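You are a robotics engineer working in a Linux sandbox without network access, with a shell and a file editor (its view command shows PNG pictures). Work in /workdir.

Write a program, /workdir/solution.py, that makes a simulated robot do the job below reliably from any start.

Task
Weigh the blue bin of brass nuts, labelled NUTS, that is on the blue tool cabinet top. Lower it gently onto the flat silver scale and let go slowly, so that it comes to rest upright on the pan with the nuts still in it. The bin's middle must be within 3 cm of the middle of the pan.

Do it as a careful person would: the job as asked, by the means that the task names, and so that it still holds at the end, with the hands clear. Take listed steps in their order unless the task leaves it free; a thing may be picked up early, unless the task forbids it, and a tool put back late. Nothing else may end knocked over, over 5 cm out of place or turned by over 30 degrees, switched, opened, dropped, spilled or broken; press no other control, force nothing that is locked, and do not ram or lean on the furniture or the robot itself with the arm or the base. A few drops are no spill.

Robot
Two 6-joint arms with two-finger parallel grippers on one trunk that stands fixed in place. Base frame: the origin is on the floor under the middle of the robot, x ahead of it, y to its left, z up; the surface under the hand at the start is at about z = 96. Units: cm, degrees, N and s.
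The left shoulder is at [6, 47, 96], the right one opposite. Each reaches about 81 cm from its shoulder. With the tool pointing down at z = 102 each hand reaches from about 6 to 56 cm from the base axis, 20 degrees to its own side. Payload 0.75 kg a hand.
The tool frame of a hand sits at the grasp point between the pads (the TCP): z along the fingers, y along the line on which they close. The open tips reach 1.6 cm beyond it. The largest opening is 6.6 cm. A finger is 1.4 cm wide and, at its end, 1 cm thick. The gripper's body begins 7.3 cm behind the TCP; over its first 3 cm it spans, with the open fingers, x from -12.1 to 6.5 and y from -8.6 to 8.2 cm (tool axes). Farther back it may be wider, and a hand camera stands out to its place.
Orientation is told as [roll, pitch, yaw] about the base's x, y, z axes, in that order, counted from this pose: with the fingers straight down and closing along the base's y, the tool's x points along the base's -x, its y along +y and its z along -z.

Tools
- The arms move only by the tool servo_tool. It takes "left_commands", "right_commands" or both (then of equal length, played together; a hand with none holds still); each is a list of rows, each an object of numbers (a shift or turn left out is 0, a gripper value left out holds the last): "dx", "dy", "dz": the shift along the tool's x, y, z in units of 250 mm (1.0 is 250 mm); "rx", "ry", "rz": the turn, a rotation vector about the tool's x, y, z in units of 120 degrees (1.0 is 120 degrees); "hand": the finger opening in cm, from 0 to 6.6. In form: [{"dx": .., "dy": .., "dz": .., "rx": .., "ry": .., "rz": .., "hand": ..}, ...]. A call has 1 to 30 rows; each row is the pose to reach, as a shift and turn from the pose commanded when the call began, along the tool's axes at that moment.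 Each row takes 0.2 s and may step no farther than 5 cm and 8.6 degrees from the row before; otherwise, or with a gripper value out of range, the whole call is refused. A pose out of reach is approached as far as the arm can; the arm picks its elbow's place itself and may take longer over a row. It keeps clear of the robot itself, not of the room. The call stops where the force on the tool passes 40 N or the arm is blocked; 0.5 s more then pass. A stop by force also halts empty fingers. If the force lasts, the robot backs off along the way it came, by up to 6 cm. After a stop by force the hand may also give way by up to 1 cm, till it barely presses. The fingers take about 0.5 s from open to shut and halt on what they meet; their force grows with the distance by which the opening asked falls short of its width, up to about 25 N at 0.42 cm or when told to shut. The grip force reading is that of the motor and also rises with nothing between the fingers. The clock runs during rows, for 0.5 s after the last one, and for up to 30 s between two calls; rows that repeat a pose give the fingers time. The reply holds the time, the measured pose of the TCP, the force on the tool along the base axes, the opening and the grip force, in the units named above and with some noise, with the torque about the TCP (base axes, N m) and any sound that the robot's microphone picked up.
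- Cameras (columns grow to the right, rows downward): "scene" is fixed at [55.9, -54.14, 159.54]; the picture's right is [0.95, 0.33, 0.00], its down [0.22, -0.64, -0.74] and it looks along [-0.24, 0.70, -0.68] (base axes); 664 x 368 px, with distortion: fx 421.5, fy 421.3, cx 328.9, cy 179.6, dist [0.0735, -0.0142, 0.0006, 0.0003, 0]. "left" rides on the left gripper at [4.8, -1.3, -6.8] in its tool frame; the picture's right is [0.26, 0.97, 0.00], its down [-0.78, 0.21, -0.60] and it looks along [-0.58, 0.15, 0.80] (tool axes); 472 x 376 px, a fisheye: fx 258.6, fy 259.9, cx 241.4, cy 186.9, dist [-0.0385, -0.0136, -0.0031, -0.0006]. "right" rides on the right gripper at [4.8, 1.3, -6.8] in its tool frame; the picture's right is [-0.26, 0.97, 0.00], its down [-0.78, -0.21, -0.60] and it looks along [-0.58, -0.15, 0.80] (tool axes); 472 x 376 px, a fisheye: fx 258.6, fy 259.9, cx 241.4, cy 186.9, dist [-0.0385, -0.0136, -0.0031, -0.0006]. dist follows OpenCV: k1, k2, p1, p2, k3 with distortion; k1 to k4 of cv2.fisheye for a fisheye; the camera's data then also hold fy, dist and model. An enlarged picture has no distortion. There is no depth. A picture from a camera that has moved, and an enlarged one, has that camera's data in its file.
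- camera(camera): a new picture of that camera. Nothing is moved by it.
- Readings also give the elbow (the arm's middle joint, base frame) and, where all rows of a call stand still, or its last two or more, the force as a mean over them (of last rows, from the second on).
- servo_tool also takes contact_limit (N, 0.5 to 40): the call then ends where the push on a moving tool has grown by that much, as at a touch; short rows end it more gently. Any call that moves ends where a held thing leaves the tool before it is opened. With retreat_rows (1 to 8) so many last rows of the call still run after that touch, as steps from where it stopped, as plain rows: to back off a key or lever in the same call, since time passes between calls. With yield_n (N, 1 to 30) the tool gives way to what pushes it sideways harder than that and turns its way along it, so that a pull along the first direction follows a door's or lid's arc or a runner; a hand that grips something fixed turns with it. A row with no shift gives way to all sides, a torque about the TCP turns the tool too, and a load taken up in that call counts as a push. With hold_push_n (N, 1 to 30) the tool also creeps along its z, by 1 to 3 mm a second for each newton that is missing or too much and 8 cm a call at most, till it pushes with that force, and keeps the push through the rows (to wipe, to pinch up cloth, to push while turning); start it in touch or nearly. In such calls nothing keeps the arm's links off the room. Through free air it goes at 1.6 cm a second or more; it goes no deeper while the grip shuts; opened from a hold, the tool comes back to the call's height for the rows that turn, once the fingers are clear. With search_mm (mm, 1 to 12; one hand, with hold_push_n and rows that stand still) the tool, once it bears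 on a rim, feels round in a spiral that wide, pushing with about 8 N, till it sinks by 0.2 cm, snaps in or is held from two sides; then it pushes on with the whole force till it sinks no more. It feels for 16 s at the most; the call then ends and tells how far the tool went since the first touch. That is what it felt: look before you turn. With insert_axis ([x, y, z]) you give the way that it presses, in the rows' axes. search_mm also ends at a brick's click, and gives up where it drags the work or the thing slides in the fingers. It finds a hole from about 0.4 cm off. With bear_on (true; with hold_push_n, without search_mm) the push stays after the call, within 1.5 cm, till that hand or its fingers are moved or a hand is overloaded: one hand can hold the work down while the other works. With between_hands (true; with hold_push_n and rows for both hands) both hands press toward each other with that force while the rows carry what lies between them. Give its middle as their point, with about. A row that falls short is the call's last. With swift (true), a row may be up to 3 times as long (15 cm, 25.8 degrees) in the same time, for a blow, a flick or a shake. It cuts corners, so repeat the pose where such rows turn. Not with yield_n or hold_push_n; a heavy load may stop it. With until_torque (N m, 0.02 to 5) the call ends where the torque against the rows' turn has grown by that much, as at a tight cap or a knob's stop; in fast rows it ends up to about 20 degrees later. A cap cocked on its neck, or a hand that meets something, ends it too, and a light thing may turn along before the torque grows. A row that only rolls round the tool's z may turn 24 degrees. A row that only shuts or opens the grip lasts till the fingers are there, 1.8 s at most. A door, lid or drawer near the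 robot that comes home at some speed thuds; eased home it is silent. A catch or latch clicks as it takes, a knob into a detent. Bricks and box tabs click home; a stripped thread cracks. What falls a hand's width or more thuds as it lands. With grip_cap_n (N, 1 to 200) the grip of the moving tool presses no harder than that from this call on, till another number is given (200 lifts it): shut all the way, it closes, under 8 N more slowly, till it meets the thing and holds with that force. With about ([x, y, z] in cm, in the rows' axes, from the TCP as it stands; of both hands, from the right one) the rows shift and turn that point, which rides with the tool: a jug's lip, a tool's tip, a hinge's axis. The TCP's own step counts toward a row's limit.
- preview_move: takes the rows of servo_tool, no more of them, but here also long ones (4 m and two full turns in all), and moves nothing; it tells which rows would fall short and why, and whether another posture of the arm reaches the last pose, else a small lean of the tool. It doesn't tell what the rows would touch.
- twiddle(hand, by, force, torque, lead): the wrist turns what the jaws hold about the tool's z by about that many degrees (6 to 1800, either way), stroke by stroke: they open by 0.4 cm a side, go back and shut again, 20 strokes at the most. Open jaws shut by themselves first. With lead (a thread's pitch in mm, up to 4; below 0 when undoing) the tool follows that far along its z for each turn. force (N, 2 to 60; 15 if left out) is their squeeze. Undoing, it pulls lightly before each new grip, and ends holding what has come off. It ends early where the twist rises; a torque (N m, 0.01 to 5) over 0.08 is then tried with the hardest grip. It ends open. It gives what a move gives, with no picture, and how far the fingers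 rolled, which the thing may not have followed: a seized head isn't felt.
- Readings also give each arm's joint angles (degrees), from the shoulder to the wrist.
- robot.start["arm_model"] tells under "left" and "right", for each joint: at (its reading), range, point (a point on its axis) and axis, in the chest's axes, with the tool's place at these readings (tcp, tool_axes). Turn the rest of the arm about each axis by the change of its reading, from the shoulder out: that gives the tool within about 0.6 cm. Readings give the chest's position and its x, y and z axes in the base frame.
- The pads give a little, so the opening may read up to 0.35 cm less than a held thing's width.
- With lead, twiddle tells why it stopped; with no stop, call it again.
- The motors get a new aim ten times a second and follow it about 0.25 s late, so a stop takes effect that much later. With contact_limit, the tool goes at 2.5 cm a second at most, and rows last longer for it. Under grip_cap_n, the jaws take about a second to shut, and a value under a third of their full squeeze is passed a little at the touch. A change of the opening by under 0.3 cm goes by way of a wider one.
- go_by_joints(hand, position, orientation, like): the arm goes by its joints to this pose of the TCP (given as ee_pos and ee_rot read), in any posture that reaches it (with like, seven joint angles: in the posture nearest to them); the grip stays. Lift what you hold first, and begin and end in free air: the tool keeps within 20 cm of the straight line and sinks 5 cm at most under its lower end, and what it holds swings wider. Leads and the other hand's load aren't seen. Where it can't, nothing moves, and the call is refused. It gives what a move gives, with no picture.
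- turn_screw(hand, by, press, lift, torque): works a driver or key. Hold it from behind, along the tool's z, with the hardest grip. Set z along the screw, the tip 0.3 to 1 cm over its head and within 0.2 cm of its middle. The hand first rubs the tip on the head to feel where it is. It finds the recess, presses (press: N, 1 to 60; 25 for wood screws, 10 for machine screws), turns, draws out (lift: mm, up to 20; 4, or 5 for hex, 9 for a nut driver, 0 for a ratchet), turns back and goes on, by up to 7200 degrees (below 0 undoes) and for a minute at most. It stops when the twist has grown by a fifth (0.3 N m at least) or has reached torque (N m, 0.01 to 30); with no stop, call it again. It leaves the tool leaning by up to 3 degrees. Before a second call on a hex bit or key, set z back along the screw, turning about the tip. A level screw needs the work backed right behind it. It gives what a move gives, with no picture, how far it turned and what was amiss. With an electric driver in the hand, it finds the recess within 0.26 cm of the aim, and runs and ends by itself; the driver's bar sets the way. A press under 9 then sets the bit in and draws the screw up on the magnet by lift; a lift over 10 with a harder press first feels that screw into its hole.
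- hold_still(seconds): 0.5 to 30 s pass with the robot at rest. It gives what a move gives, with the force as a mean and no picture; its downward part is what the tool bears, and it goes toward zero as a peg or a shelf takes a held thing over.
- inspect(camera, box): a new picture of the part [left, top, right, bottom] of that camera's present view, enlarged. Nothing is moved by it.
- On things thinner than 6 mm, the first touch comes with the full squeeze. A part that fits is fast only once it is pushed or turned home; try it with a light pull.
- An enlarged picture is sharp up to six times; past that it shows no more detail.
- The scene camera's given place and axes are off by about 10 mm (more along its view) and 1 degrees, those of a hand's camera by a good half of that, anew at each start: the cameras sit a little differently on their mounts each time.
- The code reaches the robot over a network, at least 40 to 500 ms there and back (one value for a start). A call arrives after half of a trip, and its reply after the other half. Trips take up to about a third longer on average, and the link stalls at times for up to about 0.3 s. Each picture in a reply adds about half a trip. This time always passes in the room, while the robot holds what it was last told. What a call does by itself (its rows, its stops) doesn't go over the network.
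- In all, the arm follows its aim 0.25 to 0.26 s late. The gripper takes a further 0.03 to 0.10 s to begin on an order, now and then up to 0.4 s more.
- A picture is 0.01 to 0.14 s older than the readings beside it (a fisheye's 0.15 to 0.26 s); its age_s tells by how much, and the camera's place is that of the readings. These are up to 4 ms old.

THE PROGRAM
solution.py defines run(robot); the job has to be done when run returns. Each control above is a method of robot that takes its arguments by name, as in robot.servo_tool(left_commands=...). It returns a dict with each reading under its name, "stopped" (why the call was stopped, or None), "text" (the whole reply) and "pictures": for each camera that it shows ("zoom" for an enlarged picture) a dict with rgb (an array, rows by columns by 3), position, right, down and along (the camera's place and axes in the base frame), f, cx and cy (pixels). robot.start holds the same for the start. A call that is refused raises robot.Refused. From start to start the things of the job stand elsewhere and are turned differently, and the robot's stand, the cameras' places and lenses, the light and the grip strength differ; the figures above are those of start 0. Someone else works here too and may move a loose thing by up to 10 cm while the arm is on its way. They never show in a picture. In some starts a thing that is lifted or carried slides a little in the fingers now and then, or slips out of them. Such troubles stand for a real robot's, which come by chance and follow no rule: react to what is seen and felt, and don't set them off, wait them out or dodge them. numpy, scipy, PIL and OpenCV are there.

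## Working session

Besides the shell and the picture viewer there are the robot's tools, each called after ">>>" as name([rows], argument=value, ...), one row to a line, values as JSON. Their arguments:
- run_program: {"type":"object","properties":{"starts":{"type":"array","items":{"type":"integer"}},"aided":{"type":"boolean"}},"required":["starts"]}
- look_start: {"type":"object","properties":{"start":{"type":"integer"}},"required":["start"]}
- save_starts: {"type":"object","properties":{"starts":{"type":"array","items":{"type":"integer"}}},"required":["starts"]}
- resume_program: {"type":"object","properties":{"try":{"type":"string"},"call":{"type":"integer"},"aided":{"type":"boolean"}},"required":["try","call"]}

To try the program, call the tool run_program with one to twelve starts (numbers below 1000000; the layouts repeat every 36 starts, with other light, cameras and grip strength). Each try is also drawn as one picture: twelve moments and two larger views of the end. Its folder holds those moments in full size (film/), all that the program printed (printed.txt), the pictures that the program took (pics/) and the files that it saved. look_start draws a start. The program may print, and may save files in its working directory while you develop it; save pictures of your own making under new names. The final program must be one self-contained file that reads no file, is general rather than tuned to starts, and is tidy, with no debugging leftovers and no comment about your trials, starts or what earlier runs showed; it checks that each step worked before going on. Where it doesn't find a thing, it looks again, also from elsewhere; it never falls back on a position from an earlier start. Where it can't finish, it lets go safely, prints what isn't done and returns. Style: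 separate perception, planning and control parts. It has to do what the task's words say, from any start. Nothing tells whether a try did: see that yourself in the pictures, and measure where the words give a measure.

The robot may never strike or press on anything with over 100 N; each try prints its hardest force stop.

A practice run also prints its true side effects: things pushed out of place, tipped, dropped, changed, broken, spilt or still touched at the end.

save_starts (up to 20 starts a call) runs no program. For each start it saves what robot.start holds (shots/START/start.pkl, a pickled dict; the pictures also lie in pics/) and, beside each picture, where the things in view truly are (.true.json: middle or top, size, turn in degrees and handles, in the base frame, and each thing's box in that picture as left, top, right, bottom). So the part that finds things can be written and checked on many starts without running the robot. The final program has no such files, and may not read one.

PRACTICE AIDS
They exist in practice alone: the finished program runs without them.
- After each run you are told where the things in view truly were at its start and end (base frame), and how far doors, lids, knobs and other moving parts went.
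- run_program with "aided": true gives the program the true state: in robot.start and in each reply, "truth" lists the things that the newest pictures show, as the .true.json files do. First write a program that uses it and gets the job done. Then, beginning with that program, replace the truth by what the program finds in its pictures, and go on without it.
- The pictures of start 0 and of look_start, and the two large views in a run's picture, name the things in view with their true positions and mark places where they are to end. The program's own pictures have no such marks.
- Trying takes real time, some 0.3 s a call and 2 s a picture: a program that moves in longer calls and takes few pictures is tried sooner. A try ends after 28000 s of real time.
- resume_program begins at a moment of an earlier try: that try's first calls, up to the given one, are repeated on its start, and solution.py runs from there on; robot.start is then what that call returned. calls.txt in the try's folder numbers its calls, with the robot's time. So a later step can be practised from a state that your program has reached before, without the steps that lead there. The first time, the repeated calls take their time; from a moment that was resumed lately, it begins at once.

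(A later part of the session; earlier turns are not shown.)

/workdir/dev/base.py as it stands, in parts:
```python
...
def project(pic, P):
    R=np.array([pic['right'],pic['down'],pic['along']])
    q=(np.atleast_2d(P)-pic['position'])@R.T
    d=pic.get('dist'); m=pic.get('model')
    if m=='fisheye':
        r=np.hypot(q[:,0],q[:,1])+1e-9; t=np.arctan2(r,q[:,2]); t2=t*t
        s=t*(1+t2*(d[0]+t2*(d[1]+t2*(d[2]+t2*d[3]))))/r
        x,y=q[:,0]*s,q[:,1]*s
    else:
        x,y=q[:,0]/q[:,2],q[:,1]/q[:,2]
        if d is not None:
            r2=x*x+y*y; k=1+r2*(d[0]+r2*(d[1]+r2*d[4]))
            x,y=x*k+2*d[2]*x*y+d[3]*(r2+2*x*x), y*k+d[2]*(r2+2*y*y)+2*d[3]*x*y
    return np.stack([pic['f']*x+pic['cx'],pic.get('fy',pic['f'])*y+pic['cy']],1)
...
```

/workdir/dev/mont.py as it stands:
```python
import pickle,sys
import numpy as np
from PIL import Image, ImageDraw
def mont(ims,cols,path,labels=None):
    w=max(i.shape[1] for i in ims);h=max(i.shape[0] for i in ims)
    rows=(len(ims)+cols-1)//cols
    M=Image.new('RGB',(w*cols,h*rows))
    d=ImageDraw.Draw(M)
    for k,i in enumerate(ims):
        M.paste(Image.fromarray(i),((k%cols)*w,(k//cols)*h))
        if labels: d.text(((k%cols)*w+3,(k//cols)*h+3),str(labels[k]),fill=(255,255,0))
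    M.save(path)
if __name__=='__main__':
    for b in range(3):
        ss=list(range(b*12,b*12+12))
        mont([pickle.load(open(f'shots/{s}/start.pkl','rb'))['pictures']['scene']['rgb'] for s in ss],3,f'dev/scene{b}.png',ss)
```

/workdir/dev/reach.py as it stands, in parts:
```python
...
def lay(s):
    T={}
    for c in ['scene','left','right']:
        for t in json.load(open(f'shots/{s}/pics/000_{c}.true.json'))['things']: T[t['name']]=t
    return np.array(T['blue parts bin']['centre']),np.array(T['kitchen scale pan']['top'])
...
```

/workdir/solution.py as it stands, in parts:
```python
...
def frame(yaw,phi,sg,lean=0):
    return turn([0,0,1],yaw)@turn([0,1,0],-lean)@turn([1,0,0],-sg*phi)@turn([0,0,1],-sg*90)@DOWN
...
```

>>> run_program(starts=[3], aided=true)

```text
start 3: the program ran to its end; ended at 110 s after 86 calls; force stops 0; side effects: none; picture: runs/008_start3/film.png
truly, at the start (base frame, cm): blue parts bin middle [43.8, 32.0, 100.4], turned -90.0 degrees; kitchen scale pan top [41.8, 13.3, 97.8], turned -90.0 degrees; brass thumb nut middle [36.2, 29.7, 97.2], turned -80.0 degrees; brass thumb nut middle [39.8, 32.9, 97.2], turned -85.0 degrees; brass thumb nut middle [43.9, 34.7, 97.2], turned -96.0 degrees; kitchen scale middle [40.0, 13.3, 96.9], turned -90.0 degrees; top blue tool cabinet drawer middle [38.1, 28.0, 84.1], slid to 0.0 (shut 0.0, open 37.5); marker pen middle [60.0, 46.3, 96.9], turned -78.0 degrees; kitchen scale tare button middle [31.4, 7.8, 97.9], slid to -0.0 (shut 0.0, open 0.2); paint brush middle [39.0, 71.0, 90.8], turned -10.0 degrees
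truly, at the end (base frame, cm): blue parts bin middle [43.8, 33.9, 100.4], turned -86.0 degrees; kitchen scale pan top [41.8, 13.3, 97.8], turned -90.0 degrees; brass thumb nut middle [36.3, 31.0, 97.2], turned -76.0 degrees; brass thumb nut middle [39.7, 34.4, 97.2], turned -81.0 degrees; brass thumb nut middle [43.6, 36.5, 97.2], turned -92.0 degrees; kitchen scale middle [40.0, 13.3, 96.9], turned -90.0 degrees; top blue tool cabinet drawer middle [38.1, 28.0, 84.1], slid to 0.0 (shut 0.0, open 37.5); kitchen scale tare button middle [31.4, 7.8, 97.9], slid to -0.0 (shut 0.0, open 0.2); marker pen middle [60.0, 46.3, 96.9], turned -78.0 degrees; scrap tin middle [62.0, 16.3, 99.0], turned -90.0 degrees; seal offcut middle [63.6, 16.3, 96.7], turned -78.0 degrees; paint brush middle [39.0, 71.0, 90.8], turned -10.0 degrees; second blue tool cabinet drawer middle [38.1, 28.0, 69.4], slid to 0.0 (shut 0.0, open 37.5); rubber stamp middle [50.0, 0.3, 99.9], turned -80.0 degrees
truly, parts that move: top blue tool cabinet drawer slides from 0 (shut) to 375 (open) mm: 0 at the start, 0 to 0 on the way, 0 at the end; kitchen scale tare button slides from 0 (shut) to 2 (open) mm: -0 at the start, -0 to -0 on the way, -0 at the end; second blue tool cabinet drawer slides from 0 (shut) to 375 (open) mm: 0 at the start, 0 to 0 on the way, 0 at the end
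45 -1.5 0 0.0:-0.2/-45/0.0 0.5:0.1/-45/0.0 1.0:0.7/-45/0.0 1.5:1.1/-45/0.0 2.0:1.7/-45/0.0 2.5:2.1/-45/0.0 3.0:2.6/-45/0.0 3.5:3.1/-45/0.0 4.0:3.3/-45/0.0 4.5:3.5/-45/0.0 5.0:3.8/-46/0.1 5.5:4.0/-46/0.2
45 0 0 0.0:-0.4/-45/0.0 0.5:0.2/-45/0.0 1.0:0.6/-45/0.0 1.5:1.1/-45/0.0 2.0:1.6/-45/0.0 2.5:2.1/-45/0.0 3.0:2.6/-45/0.0 3.5:3.1/-45/0.0 4.0:3.3/-45/0.0 4.5:3.5/-45/0.0 5.0:3.8/-46/0.1 5.5:3.9/-46/0.2
45 1.3 0 0.0:-0.4/-45/0.0 0.5:0.0/-45/0.0 1.0:0.6/-45/0.0 1.5:1.0/-45/0.0 2.0:1.5/-45/0.0 2.5:2.0/-45/0.0 3.0:2.6/-45/0.0 3.5:3.0/-45/0.0 4.0:3.3/-45/0.1 4.5:3.5/-45/0.1 5.0:3.8/-46/0.1 5.5:3.8/-46/0.1
30 1.3 0 0.0:-0.0/-30/0.0 0.5:0.4/-30/0.0 1.0:0.8/-30/0.0 1.5:1.3/-30/0.0 2.0:1.7/-30/0.0 2.5:2.1/-30/0.0 3.0:2.5/-30/0.0 3.5:3.0/-30/0.0 4.0:3.3/-30/0.0 4.5:3.9/-30/0.0 5.0:4.4/-30/0.0 5.5:4.9/-30/0.0
45 -1.5 2 0.0:-0.4/-45/0.0 0.5:0.0/-45/0.0 1.0:0.5/-45/0.0 1.5:1.0/-45/0.0 2.0:1.5/-45/0.0 2.5:2.0/-45/0.0 3.0:2.4/-45/0.0 3.5:2.7/-45/0.2 4.0:2.9/-45/0.3 4.5:3.0/-45/0.4 5.0:3.2/-45/0.4 5.5:3.3/-45/0.5
```

```bash
cd /workdir; cat > dev/col.py <<'E'
import pickle,sys
sys.path.insert(0,'dev')
import numpy as np, cv2
from mont import mont
from base import *
from reach import lay
ims=[]
for s in range(36):
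    p=pickle.load(open(f'shots/{s}/start.pkl','rb'))['pictures']['scene']
    b,pan=lay(s)
    rgb=p['rgb'].astype(np.float32)
    R,G,B=rgb[...,0],rgb[...,1],rgb[...,2]
    f=(B-np.maximum(R,G))/(B+15)
    u=project(p,(b+pan)/2)[0]
    v=cv2.applyColorMap((np.clip(f,0,1)*255).astype(np.uint8),cv2.COLORMAP_TURBO)[...,::-1]
    x0=int(np.clip(u[0]-150,0,664-300));y0=int(np.clip(u[1]-110,0,368-220))
    ims.append(np.ascontiguousarray(v[y0:y0+220,x0:x0+300]))
ims[0][-10:,:256]=cv2.applyColorMap(np.arange(256,dtype=np.uint8)[None],cv2.COLORMAP_TURBO)[...,::-1]
mont(ims,6,'dev/m.png',list(range(36)))
E
python3 dev/col.py
```

```text
(no output)
```

View /workdir/dev/m.png

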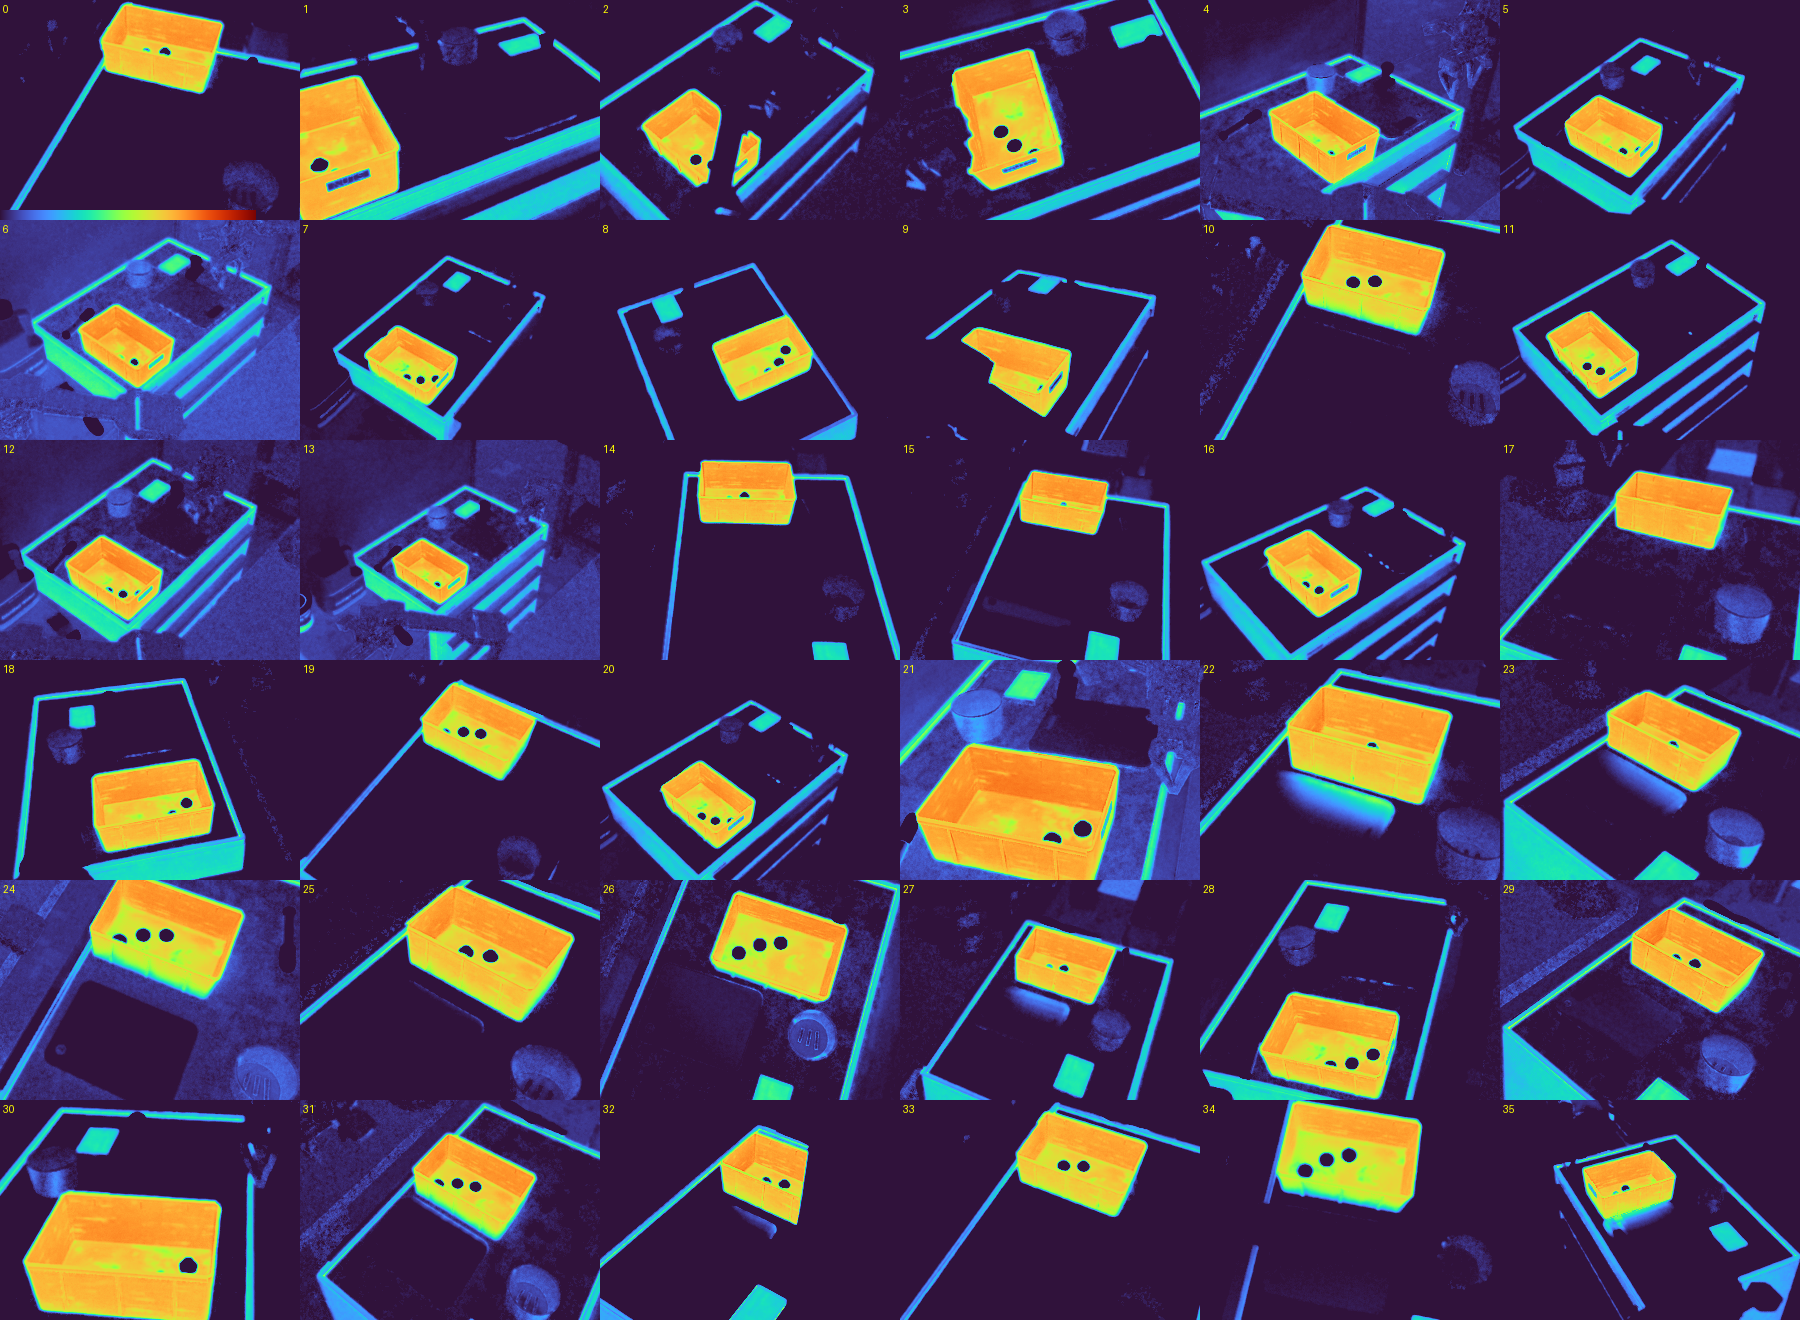

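```bash
cd /workdir; mkdir -p src; cat > src/10_head.py <<'E'
"""Weigh the blue bin of nuts: carry it by an end wall and set it down on the scale.

Lengths are in cm and angles in degrees. A pose is a 4 x 4 matrix in the base frame.
The bin's frame lies in the middle of its underside, x along its length. The scale's
frame lies in the middle of the pan's surface, x pointing away from the display.
"""
import itertools
from dataclasses import dataclass

import cv2
import numpy as np
from scipy import ndimage
from scipy.spatial.transform import Rotation

TABLE_Z = 96.0
BIN_LENGTH, BIN_WIDTH, BIN_HEIGHT = 23.5, 14.5, 8.8
BIN_LIP, BIN_WALL = 0.25, 0.3
SCALE_LENGTH, SCALE_WIDTH, SCALE_HEIGHT = 22.0, 17.0, 1.8
PLATE_MIDDLE = np.array([-1.8, 0.0, 0.0])
BUTTON, BUTTON_RADIUS = np.array([-10.4, -5.5, 0.2]), 0.85
PAN_TOLERANCE = 3.0
SIDES = {"left": 1, "right": -1}


class Setback(Exception):
    """A step did not work; the job is taken up again from a new look."""


# ---------------------------------------------------------------- geometry

def make_pose(position=(0, 0, 0), rotation=np.eye(3)):
    pose = np.eye(4)
    pose[:3, :3], pose[:3, 3] = rotation, position
    return pose


def shift(x=0.0, y=0.0, z=0.0):
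    return make_pose((x, y, z))


def spin(axes, angles):
    return make_pose(rotation=Rotation.from_euler(axes, angles, degrees=True).as_matrix())


def level_pose(x, y, z, yaw):
    return shift(x, y, z) @ spin("z", yaw)


def inverse(pose):
    return np.linalg.inv(pose)


def transform(pose, points):
    return np.asarray(points) @ pose[:3, :3].T + pose[:3, 3]


def yaw_of(pose):
    return np.degrees(np.arctan2(pose[1, 0], pose[0, 0]))


def tilt_of(pose):
    return np.degrees(np.arccos(np.clip(pose[2, 2], -1, 1)))


def difference(goal, pose):
    """The shift and the rotation vector (degrees) that take pose to goal, in base axes."""
    turn = Rotation.from_matrix(goal[:3, :3] @ pose[:3, :3].T).as_rotvec(degrees=True)
    return np.concatenate([goal[:3, 3] - pose[:3, 3], turn])


def advance(pose, step):
    """The pose after a step of the kind that difference gives."""
    turn = Rotation.from_rotvec(step[3:], degrees=True).as_matrix()
    return make_pose(pose[:3, 3] + step[:3], turn @ pose[:3, :3])


def size_of(step):
    return np.linalg.norm(step[:3]), np.linalg.norm(step[3:])


def unit(vectors):
    return vectors / np.linalg.norm(vectors, axis=-1, keepdims=True)


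def grid(*axes):
    return np.array(list(itertools.product(*axes)), dtype=float)


def rounded_rectangle(length, width, radius):
    """Points about 1 cm apart round a rectangle with round corners, and their normals."""
    points, normals = [], []
    half = np.array([length / 2 - radius, width / 2 - radius, 0.0])
    corners = [half * signs for signs in ((1, 1, 0), (-1, 1, 0), (-1, -1, 0), (1, -1, 0))]
    for k, corner in enumerate(corners):
        for angle in np.radians(90 * k + np.array([15, 45, 75, 90])):
            normals.append(np.array([np.cos(angle), np.sin(angle), 0.0]))
            points.append(corner + radius * normals[-1])
        start, side = points[-1], corners[(k + 1) % 4] - corner
        for part in np.linspace(0, 1, int(np.linalg.norm(side)) + 1)[1:]:
            points.append(start + part * side)
            normals.append(normals[-1])
    return np.array(points), np.array(normals)


E
cat > src/20_perception.py <<'E'
# -------------------------------------------------------------- perception

class Lens:
    """Maps points in a camera's frame to its pixels."""

    def __init__(self, picture):
        self.focal = np.array([picture["f"], picture.get("fy", picture["f"])])
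        self.centre = np.array([picture["cx"], picture["cy"]])
        self.size = np.array(picture["rgb"].shape[1::-1])
        self.fisheye = picture.get("model") == "fisheye"
        self.dist = np.asarray(picture.get("dist", np.zeros(5)))

    def pixels(self, points):
        """Pixel coordinates, and whether each falls on the picture."""
        k = self.dist
        depth = np.maximum(points[..., 2], 1e-3)
        x, y = (np.clip(points[..., i] / depth, -3, 3) for i in (0, 1))
        r2 = x * x + y * y
        if self.fisheye:
            angle = np.arctan(np.sqrt(r2))
            gain = angle * np.polyval([*k[::-1], 1], angle ** 2) / (np.sqrt(r2) + 1e-9)
            x, y, field = x * gain, y * gain, 2.2
        else:
            gain = np.polyval([k[4], k[1], k[0], 1], r2)
            x, y = (x * gain + 2 * k[2] * x * y + k[3] * (r2 + 2 * x * x),
                    y * gain + 2 * k[3] * x * y + k[2] * (r2 + 2 * y * y))
            field = 2.5
        pixels = np.stack([x, y], axis=-1) * self.focal + self.centre
        inside = ((pixels >= 1) & (pixels <= self.size - 2)).all(axis=-1)
        return pixels, inside & (r2 < field)


def camera_pose(picture):
    axes = np.array([picture["right"], picture["down"], picture["along"]]).T
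    return make_pose(picture["position"], Rotation.from_matrix(axes).as_matrix())


class View:
    """A picture as colour layers, with the camera's pose as given and as corrected."""

    def __init__(self, camera, picture, correction=np.eye(4)):
        self.camera, self.lens = camera, Lens(picture)
        self.given = camera_pose(picture)
        self.pose = correction @ self.given
        rgb = cv2.GaussianBlur(picture["rgb"].astype(np.float32), (0, 0), 0.7)
        red, green, blue = np.moveaxis(rgb, -1, 0)
        self.layers = {
            "blue": (blue - np.maximum(red, green) - np.maximum(green - red, 0)) / (blue + 15),
            "bright": np.log(rgb.mean(axis=-1) + 20),
            "brass": (np.minimum(red, green) - blue) / (red + 15),
        }

    @property
    def correction(self):
        return self.pose @ inverse(self.given)

    def sample(self, layer, points):
        """The layer where base-frame points appear, NaN outside the picture."""
        pixels, inside = self.lens.pixels(transform(inverse(self.pose), points))
        values = ndimage.map_coordinates(self.layers[layer], [pixels[..., 1], pixels[..., 0]],
                                         order=1, mode="nearest")
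        return np.where(inside, values, np.nan)


class Prism:
    """An upright convex shape that is told from its surroundings by one colour layer."""

    layer, least_step = None, None

    def __init__(self, top, bottom, normals):
        self.top, self.bottom, self.normals = top, bottom, normals
        self.middle = (top.mean(axis=0) + bottom.mean(axis=0)) / 2

    def outline(self, pose, eye):
        """Points of the silhouette seen from eye, and the outward direction at each."""
        eye = transform(inverse(pose), eye)
        facing = ((eye - self.bottom) * self.normals).sum(axis=1) > 0
        points = [np.where(facing[:, None], self.bottom, self.top)]
        tangents = [np.cross([0, 0, 1], self.normals)]
        rises = np.arange(1.0, self.top[0, 2] - self.bottom[0, 2] - 1.0)[:, None] * [0, 0, 1]
        for i in np.flatnonzero(facing != np.roll(facing, 1)):
            points.append((self.bottom[i] + self.bottom[i - 1]) / 2 + rises)
            tangents.append(np.tile([0, 0, 1], (len(rises), 1)))
        points = np.concatenate(points)
        outward = unit(np.cross(np.concatenate(tangents), points - eye))
        outward *= np.sign(((points - self.middle) * outward).sum(axis=1))[:, None]
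        return transform(pose, points), outward @ pose[:3, :3].T

    def edges(self, view, pose, window):
        """How far outward of each silhouette point the picture has the edge (NaN: none)."""
        eye = view.pose[:3, 3]
        points, outward = self.outline(pose, eye)
        pixel = np.linalg.norm(points - eye, axis=1).mean() / view.lens.focal[0]
        stride = max(pixel / 2, window / 25)
        count = int(np.ceil(window / stride)) + 4
        offsets = np.arange(-count, count + 1) * stride
        lines = points[:, None] + offsets[None, :, None] * outward[:, None]
        values = view.sample(self.layer, lines)
        steps = np.nan_to_num(values[:, :-6] - values[:, 6:])
        steps *= self.plausible(view.sample("blue", lines))
        offsets = offsets[3:-3]
        best = np.argmax(steps * np.exp(-0.5 * (offsets / window) ** 2), axis=1)
        peak = steps[np.arange(len(points)), best]
        crest = np.abs(np.arange(len(offsets)) - best[:, None]) <= 4
        weights = np.maximum(steps - 0.6 * peak[:, None], 0) * crest + 1e-12
        found = (weights * offsets).sum(axis=1) / weights.sum(axis=1)
        return points, outward, np.where(peak > self.least_step, found, np.nan), pixel

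    def support(self, view, pose):
        """The share of the silhouette that the picture shows where the pose puts it."""
        found = self.edges(view, pose, 0.6)[2]
        return np.mean(np.abs(found) < 0.3)


class BinShape(Prism):
    layer, least_step = "blue", 0.13

    def __init__(self):
        body, normals = rounded_rectangle(BIN_LENGTH, BIN_WIDTH, 0.8)
        rim = body + normals * [0, BIN_LIP, 0] + [0, 0, BIN_HEIGHT]
        super().__init__(rim, body, normals)
        self.rest_z = TABLE_Z
        self.corners = grid((-1, 1), (-1, 1), (0,)) * [BIN_LENGTH / 2, BIN_WIDTH / 2, 0]
        self.probes = grid(np.linspace(-11, 11, 4), np.linspace(-6.5, 6.5, 3), (0.8, 8.2))

    def plausible(self, blue):
        return (blue[:, :-6] > 0.25) & (blue[:, 6:] < 0.45)

    def likeness(self, view, probes):
        return np.nan_to_num(np.clip((view.sample("blue", probes) - 0.25) / 0.2, 0, 1)).mean(-1)


class ScaleShape(Prism):
    layer, least_step = "bright", 0.1

    def __init__(self):
        plate, normals = rounded_rectangle(SCALE_LENGTH, SCALE_WIDTH, 2.0)
        plate += PLATE_MIDDLE
        super().__init__(plate, plate - [0, 0, 0.3], normals)
        self.rest_z = TABLE_Z + SCALE_HEIGHT
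        self.probes = np.concatenate([(plate + side * normals)[::3] for side in (-1.1, 1.1)])

    def plausible(self, blue):
        return (blue[:, :-6] < 0.3) & (blue[:, 6:] < 0.3)

    def likeness(self, view, probes):
        inner, outer = np.split(view.sample("bright", probes), 2, axis=-1)
        contrast = np.clip((inner - outer) / 0.3, -0.5, 1)
        return np.nan_to_num(contrast * (outer < np.log(125))).mean(-1)


BIN, SCALE = BinShape(), ScaleShape()


class Thing:
    """A shape at an estimated pose."""

    def __init__(self, shape, pose):
        self.shape, self.pose = shape, pose

    def support(self, views):
        return sum(self.shape.support(view, self.pose) for view in views)


def search(shape, views, xs, ys):
    """The level pose on the cabinet top that looks most like the shape, and how much."""
    places = grid(xs, ys, (shape.rest_z,))
    best = (-np.inf, None)
    for yaw in range(-90, 90, 10):
        turned = spin("z", yaw)
        probes = places[:, None] + transform(turned, shape.probes)
        scores = sum(shape.likeness(view, probes) for view in views)
        if scores.max() > best[0]:
            best = (scores.max(), make_pose(places[scores.argmax()]) @ turned)
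    return best[1], best[0]


def align(view, things):
    """Turns a hand camera's pose until the things lie roughly where its picture shows them."""
    eye, swing = view.pose[:3, 3], np.arange(-9, 9.1, 1.0)
    turns = grid(swing, swing, swing[1::2]) @ view.pose[:3, :3].T
    matrices = Rotation.from_rotvec(turns, degrees=True).as_matrix()
    scores = -0.001 * (turns ** 2).sum(axis=1)
    for thing in things:
        rays = transform(thing.pose, thing.shape.probes) - eye
        scores += thing.shape.likeness(view, eye + rays @ matrices)
    view.pose = advance(view.pose, np.concatenate([np.zeros(3), turns[scores.argmax()]]))


def fit(things, views, priors, windows=(2.5, 1.8, 1.2, 0.8, 0.5, 0.4)):
    """Moves things and cameras until the silhouettes lie on the edges in the pictures.

    priors maps each thing or view that may move to its expected pose and the spread
    of that (three shifts, three turns).
    """
    slots = {item: slice(6 * k, 6 * k + 6) for k, item in enumerate(priors)}
    for window in np.repeat(windows, 3):
        matrix, vector = np.zeros((6 * len(slots),) * 2), np.zeros(6 * len(slots))
        for item, (expected, spread) in priors.items():
            weights = np.asarray(spread, dtype=float) ** -2
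            matrix[slots[item], slots[item]] += np.diag(weights)
            vector[slots[item]] += weights * difference(expected, item.pose)
        for thing, view in itertools.product(things, views):
            points, outward, found, pixel = thing.shape.edges(view, thing.pose, window)
            rows = np.zeros((len(points), len(vector)))
            for item, sign in ((thing, 1), (view, -1)):
                if item in slots:
                    lever = np.radians(np.cross(points - item.pose[:3, 3], outward))
                    rows[:, slots[item]] = sign * np.hstack([outward, lever])
            trust = np.nan_to_num(1 / (1 + (3 * found / window) ** 2) ** 2)
            weights = trust / (0.15 ** 2 + pixel ** 2)
            matrix += rows.T @ (weights[:, None] * rows)
            vector += rows.T @ (weights * np.nan_to_num(found))
        step = np.linalg.solve(matrix, vector)
        for item, slot in slots.items():
            item.pose = advance(item.pose, step[slot])


def button_contrast(pose, views):
    """How much darker than the plate round it the tare button's place looks."""
    ring = np.array([[np.cos(a), np.sin(a), 0] for a in np.radians(range(0, 360, 30))])
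    spots = transform(pose, BUTTON + np.array([0.55 * ring, 1.5 * ring]))
    levels = [np.median(view.sample("bright", spots), axis=1) for view in views]
    return np.nansum([plate - button for button, plate in levels])


def facing_button(pose, views):
    """Of the two poses that fit the scale's outline, the one that also fits its button."""
    turned = pose @ shift(*(2 * PLATE_MIDDLE)) @ spin("z", 180)
    return max((pose, turned), key=lambda option: button_contrast(option, views))


E
cat > dev/t_search.py <<'E'
import pickle,sys,time
sys.path.insert(0,'dev')
exec(open('src/10_head.py').read()+open('src/20_perception.py').read())
from reach import lay
for s in range(36):
    st=pickle.load(open(f'shots/{s}/start.pkl','rb'))
    b,pan=lay(s); t=time.time()
    v=View('scene',st['pictures']['scene'])
    xs,ys=np.arange(28,72,1.5),np.arange(-85,85,1.5)
    pb,sb=search(BIN,[v],xs,ys); ps,ss=search(SCALE,[v],xs,ys); t1=time.time()-t
    B,S=Thing(BIN,pb),Thing(SCALE,ps)
    fit([B,S],[v],{B:(pb,[5,5,.02,.1,.1,10]),S:(ps,[5,5,.02,.1,.1,10]),v:(v.given,[.6,.6,.6,.7,.7,.7])})
    S.pose=facing_button(S.pose,[v])
    rel=transform(inverse(S.pose),B.pose[:3,3])[:2]-(b-pan)[:2]
    print(s,'%.2f %.2f'%(sb,ss),(B.pose[:2,3]-b[:2]).round(1),round(yaw_of(B.pose),1),(S.pose[:2,3]-pan[:2]).round(1),round(yaw_of(S.pose),1),'rel',rel.round(2),'sup %.2f %.2f'%(B.support([v]),S.support([v])),'btn %.2f'%button_contrast(S.pose,[v]),'t %.1f %.1f'%(t1,time.time()-t-t1))
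E
python3 dev/t_search.py
```

```text
0 0.98 1.00 [-1.5  0.8] -0.4 [-1. -0.] -0.1 rel [-0.47  0.79] sup 0.94 1.00 btn 0.52 t 2.1 0.2
1 0.83 0.95 [2. 2.] 1.0 [1.7 2.5] 0.9 rel [ 0.88 -0.5 ] sup 0.58 1.00 btn 0.25 t 1.9 0.2
2 0.72 0.67 [ 2.3 -1.4] 0.9 [ 1.9 -0.9] 0.5 rel [ 0.7 -0.5] sup 0.60 0.73 btn 0.09 t 2.3 0.2
3 0.86 1.00 [ 1.6 -1.9] -0.6 [ 1.2 -1.4] 0.1 rel [ 0.44 -0.45] sup 0.67 1.00 btn 0.63 t 2.1 0.2
4 0.82 0.66 [ 2.9 -2.7] -1.0 [-1.1 -2.1] -179.1 rel [  1.61 -45.18] sup 0.89 0.73 btn -0.00 t 2.3 0.2
5 0.83 0.96 [ 6.7 -0.2] 0.4 [3.  0.7] 0.2 rel [ 3.83 -0.87] sup 0.47 0.91 btn 0.15 t 2.0 0.2
6 1.00 0.89 [ 0.2 -3.3] -0.5 [-0.8 -2.7] -0.1 rel [ 0.95 -0.59] sup 0.69 1.00 btn 0.01 t 2.1 0.2
7 0.88 0.81 [1.  1.1] 0.3 [0.3 2.2] -0.5 rel [ 0.43 -1.14] sup 0.92 0.74 btn 0.57 t 2.0 0.2
8 0.86 1.00 [ 1.2 -3. ] 0.4 [ 1.5 -2.5] 0.4 rel [-0.09 -0.49] sup 0.72 1.00 btn 0.44 t 2.0 0.2
9 0.67 0.85 [-2.4 -3.4] -50.2 [-3.   1.5] -179.1 rel [ -4.76 -67.02] sup 0.06 0.95 btn 0.00 t 2.2 0.2
10 0.93 1.00 [0.6 3.1] -1.2 [0.4 2.3] -0.3 rel [0.03 0.76] sup 0.91 1.00 btn 0.56 t 1.9 0.3
11 0.95 0.99 [1.3 0.8] 3.2 [2.1 0.8] 2.0 rel [ 0.54 -0.11] sup 0.76 1.00 btn 0.21 t 2.0 0.2
12 0.91 0.99 [2.4 0.1] 1.3 [2.4 0.8] 1.5 rel [ 0.8  -0.59] sup 0.74 0.92 btn 0.13 t 1.9 0.2
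13 0.92 0.95 [-0.7 -1.6] 0.0 [-1.6 -0.9] -0.1 rel [ 0.84 -0.69] sup 0.73 0.95 btn 0.03 t 1.9 0.2
14 0.99 1.00 [-1.7  1.4] 0.4 [-1.3  0.6] 0.6 rel [-0.    0.85] sup 0.81 1.00 btn 0.40 t 1.8 0.2
15 1.00 0.96 [-0.2  2. ] -0.1 [-0.2  1.1] -0.2 rel [-0.05  0.91] sup 0.89 0.96 btn 0.33 t 1.8 0.2
16 0.89 0.96 [-0.3 -0.6] 0.6 [-4.7 -0.1] 179.8 rel [ -7.65 -57.47] sup 0.89 0.97 btn -0.01 t 1.9 0.1
17 0.93 1.00 [-0.4  2.2] 0.4 [-0.2  1.5] 0.1 rel [-0.15  0.74] sup 0.91 1.00 btn 0.22 t 1.7 0.1
18 0.98 0.94 [ 0.3 -0. ] 1.3 [0.7 0.4] 1.4 rel [ 0.35 -0.42] sup 0.89 1.00 btn 0.08 t 1.4 0.2
19 0.93 0.73 [ 1.9 -0.8] -0.0 [ 2.  -1.6] -0.1 rel [-0.19  0.78] sup 0.75 1.00 btn 0.36 t 1.5 0.1
20 0.83 0.96 [3.9 1.7] 0.7 [-3.6  2.4] -179.1 rel [ -6.51 -64.58] sup 0.47 0.74 btn -0.00 t 1.9 0.2
21 0.96 0.97 [-1.2 -0.7] -0.7 [-1.7 -0.9] -0.4 rel [0.39 0.14] sup 0.77 0.79 btn 0.18 t 2.0 0.2
22 0.92 0.82 [-1.2  0.1] -0.7 [-0.9 -0.2] 0.1 rel [-0.3   0.31] sup 0.89 0.96 btn 0.59 t 1.9 0.2
23 0.95 1.00 [-0.9  0.9] 0.4 [-0.5  0.4] -0.0 rel [-0.41  0.44] sup 0.83 0.97 btn 0.42 t 2.2 0.2
24 0.90 0.62 [-0.   0.2] -0.9 [-3.3 26.9] 178.9 rel [  2.47 -15.73] sup 0.91 0.19 btn 0.04 t 2.2 0.2
25 0.88 1.00 [-2.  2.] -0.5 [-1.5  1.5] 0.1 rel [-0.42  0.47] sup 0.91 1.00 btn 0.71 t 2.3 0.2
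26 0.96 1.00 [-1.6  0.6] -0.0 [-1.5 -0.2] -0.0 rel [-0.13  0.72] sup 0.64 1.00 btn 0.51 t 2.2 0.2
27 0.97 0.96 [-2.2  1.3] -0.2 [-1.9  0.7] -0.3 rel [-0.38  0.56] sup 0.84 0.96 btn 0.24 t 2.3 0.2
28 0.83 0.96 [-0.2 -2.6] -0.8 [-0.7 -2.3] -0.4 rel [ 0.26 -0.25] sup 0.84 1.00 btn 0.44 t 2.2 0.2
29 0.93 0.96 [1.1 1.8] 0.1 [1.1 1.1] -0.4 rel [-0.16  0.77] sup 0.91 0.99 btn 0.59 t 2.0 0.2
30 0.88 0.88 [ 0.1 -1.7] -0.4 [-3.8 -1.4] 180.0 rel [ -6.36 -48.92] sup 0.94 0.72 btn 0.00 t 2.2 0.2
31 0.80 0.94 [-0.8  2.7] -0.2 [-0.6  2. ] -0.1 rel [-0.29  0.75] sup 0.92 1.00 btn 0.57 t 2.0 0.2
32 0.84 0.85 [-4.3  0.6] -50.4 [0.7 0.2] -0.1 rel [-5.05  0.37] sup 0.14 0.97 btn 0.58 t 2.3 0.2
33 0.94 1.00 [ 0.6 -0.1] 0.6 [ 0.8 -0.7] -0.3 rel [-0.29  0.58] sup 0.88 1.00 btn 0.38 t 2.1 0.2
34 0.90 0.95 [-1.5  1.5] 0.1 [-1.3  0.8] 0.3 rel [-0.1   0.71] sup 0.78 0.90 btn 0.40 t 2.1 0.3
35 0.95 0.99 [-1.7  2.9] 0.2 [-2.1  1.6] -0.1 rel [0.32 1.29] sup 0.67 0.73 btn 0.34 t 2.3 0.2
```

```bash
cd /workdir && ls -la . src dev runs && cat src/10_head.py
```

```text
.:
total 40
drwxr-xr-x  8 agent agent 4096 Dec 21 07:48 .
drwxr-xr-x 22 root  root  4096 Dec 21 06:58 ..
drwxr-xr-x  2 agent agent 4096 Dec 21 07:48 dev
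drwxr-xr-x  2 agent agent 4096 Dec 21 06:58 pics
drwxr-xr-x 15 agent agent 4096 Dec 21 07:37 runs
drwxr-xr-x 38 agent agent 4096 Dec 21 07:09 shots
-rw-r--r--  1 agent agent 4159 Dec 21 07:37 solution.py
drwxr-xr-x  2 agent agent 4096 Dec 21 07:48 src
drwxr-xr-x  3 agent agent 4096 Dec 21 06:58 start0

dev:
total 12784
drwxr-xr-x 2 agent agent    4096 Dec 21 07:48 .
drwxr-xr-x 8 agent agent    4096 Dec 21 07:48 ..
-rw-r--r-- 1 agent agent    3234 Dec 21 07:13 base.py
-rw-r--r-- 1 agent agent     761 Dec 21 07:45 col.py
-rw-r--r-- 1 agent agent 1707183 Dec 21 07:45 m.png
-rw-r--r-- 1 agent agent     280 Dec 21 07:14 m.py
-rw-r--r-- 1 agent agent     679 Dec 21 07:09 mont.py
-rw-r--r-- 1 agent agent    1518 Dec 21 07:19 reach.py
-rw-r--r-- 1 agent agent 3835191 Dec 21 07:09 scene0.png
-rw-r--r-- 1 agent agent 3772732 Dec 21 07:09 scene1.png
-rw-r--r-- 1 agent agent 3729528 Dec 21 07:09 scene2.png
-rw-r--r-- 1 agent agent     823 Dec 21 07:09 summ.py
-rw-r--r-- 1 agent agent     955 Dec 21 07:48 t_search.py

runs:
total 60
drwxr-xr-x 15 agent agent 4096 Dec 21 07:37 .
drwxr-xr-x  8 agent agent 4096 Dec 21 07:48 ..
drwxr-xr-x  4 agent agent 4096 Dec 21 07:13 003_start22
drwxr-xr-x  4 agent agent 4096 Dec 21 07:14 004_start22
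drwxr-xr-x  4 agent agent 4096 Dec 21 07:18 005_start27
drwxr-xr-x  4 agent agent 4096 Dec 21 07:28 006_start27
drwxr-xr-x  4 agent agent 4096 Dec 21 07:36 007_start0
drwxr-xr-x  4 agent agent 4096 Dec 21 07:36 007_start1
drwxr-xr-x  4 agent agent 4096 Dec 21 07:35 007_start13
drwxr-xr-x  4 agent agent 4096 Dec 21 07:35 007_start2
drwxr-xr-x  4 agent agent 4096 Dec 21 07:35 007_start26
drwxr-xr-x  4 agent agent 4096 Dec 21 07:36 007_start4
drwxr-xr-x  4 agent agent 4096 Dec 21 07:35 007_start7
drwxr-xr-x  4 agent agent 4096 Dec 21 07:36 007_start9
drwxr-xr-x  4 agent agent 4096 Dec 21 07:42 008_start3

src:
total 24
drwxr-xr-x 2 agent agent  4096 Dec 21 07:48 .
drwxr-xr-x 8 agent agent  4096 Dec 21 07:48 ..
-rw-r--r-- 1 agent agent  3288 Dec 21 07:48 10_head.py
-rw-r--r-- 1 agent agent 10590 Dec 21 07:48 20_perception.py
"""Weigh the blue bin of nuts: carry it by an end wall and set it down on the scale.

Lengths are in cm and angles in degrees. A pose is a 4 x 4 matrix in the base frame.
The bin's frame lies in the middle of its underside, x along its length. The scale's
frame lies in the middle of the pan's surface, x pointing away from the display.
"""
import itertools
from dataclasses import dataclass

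import cv2
import numpy as np
from scipy import ndimage
from scipy.spatial.transform import Rotation

TABLE_Z = 96.0
BIN_LENGTH, BIN_WIDTH, BIN_HEIGHT = 23.5, 14.5, 8.8
BIN_LIP, BIN_WALL = 0.25, 0.3
SCALE_LENGTH, SCALE_WIDTH, SCALE_HEIGHT = 22.0, 17.0, 1.8
PLATE_MIDDLE = np.array([-1.8, 0.0, 0.0])
BUTTON, BUTTON_RADIUS = np.array([-10.4, -5.5, 0.2]), 0.85
PAN_TOLERANCE = 3.0
SIDES = {"left": 1, "right": -1}


class Setback(Exception):
    """A step did not work; the job is taken up again from a new look."""


# ---------------------------------------------------------------- geometry

def make_pose(position=(0, 0, 0), rotation=np.eye(3)):
    pose = np.eye(4)
    pose[:3, :3], pose[:3, 3] = rotation, position
    return pose


def shift(x=0.0, y=0.0, z=0.0):
    return make_pose((x, y, z))


def spin(axes, angles):
    return make_pose(rotation=Rotation.from_euler(axes, angles, degrees=True).as_matrix())


def level_pose(x, y, z, yaw):
    return shift(x, y, z) @ spin("z", yaw)


def inverse(pose):
    return np.linalg.inv(pose)


def transform(pose, points):
    return np.asarray(points) @ pose[:3, :3].T + pose[:3, 3]


def yaw_of(pose):
    return np.degrees(np.arctan2(pose[1, 0], pose[0, 0]))


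def tilt_of(pose):
    return np.degrees(np.arccos(np.clip(pose[2, 2], -1, 1)))


def difference(goal, pose):
    """The shift and the rotation vector (degrees) that take pose to goal, in base axes."""
    turn = Rotation.from_matrix(goal[:3, :3] @ pose[:3, :3].T).as_rotvec(degrees=True)
    return np.concatenate([goal[:3, 3] - pose[:3, 3], turn])


def advance(pose, step):
    """The pose after a step of the kind that difference gives."""
    turn = Rotation.from_rotvec(step[3:], degrees=True).as_matrix()
    return make_pose(pose[:3, 3] + step[:3], turn @ pose[:3, :3])


def size_of(step):
    return np.linalg.norm(step[:3]), np.linalg.norm(step[3:])


def unit(vectors):
    return vectors / np.linalg.norm(vectors, axis=-1, keepdims=True)


def grid(*axes):
    return np.array(list(itertools.product(*axes)), dtype=float)


def rounded_rectangle(length, width, radius):
    """Points about 1 cm apart round a rectangle with round corners, and their normals."""
    points, normals = [], []
    half = np.array([length / 2 - radius, width / 2 - radius, 0.0])
    corners = [half * signs for signs in ((1, 1, 0), (-1, 1, 0), (-1, -1, 0), (1, -1, 0))]
    for k, corner in enumerate(corners):
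        for angle in np.radians(90 * k + np.array([15, 45, 75, 90])):
            normals.append(np.array([np.cos(angle), np.sin(angle), 0.0]))
            points.append(corner + radius * normals[-1])
        start, side = points[-1], corners[(k + 1) % 4] - corner
        for part in np.linspace(0, 1, int(np.linalg.norm(side)) + 1)[1:]:
            points.append(start + part * side)
            normals.append(normals[-1])
    return np.array(points), np.array(normals)
```

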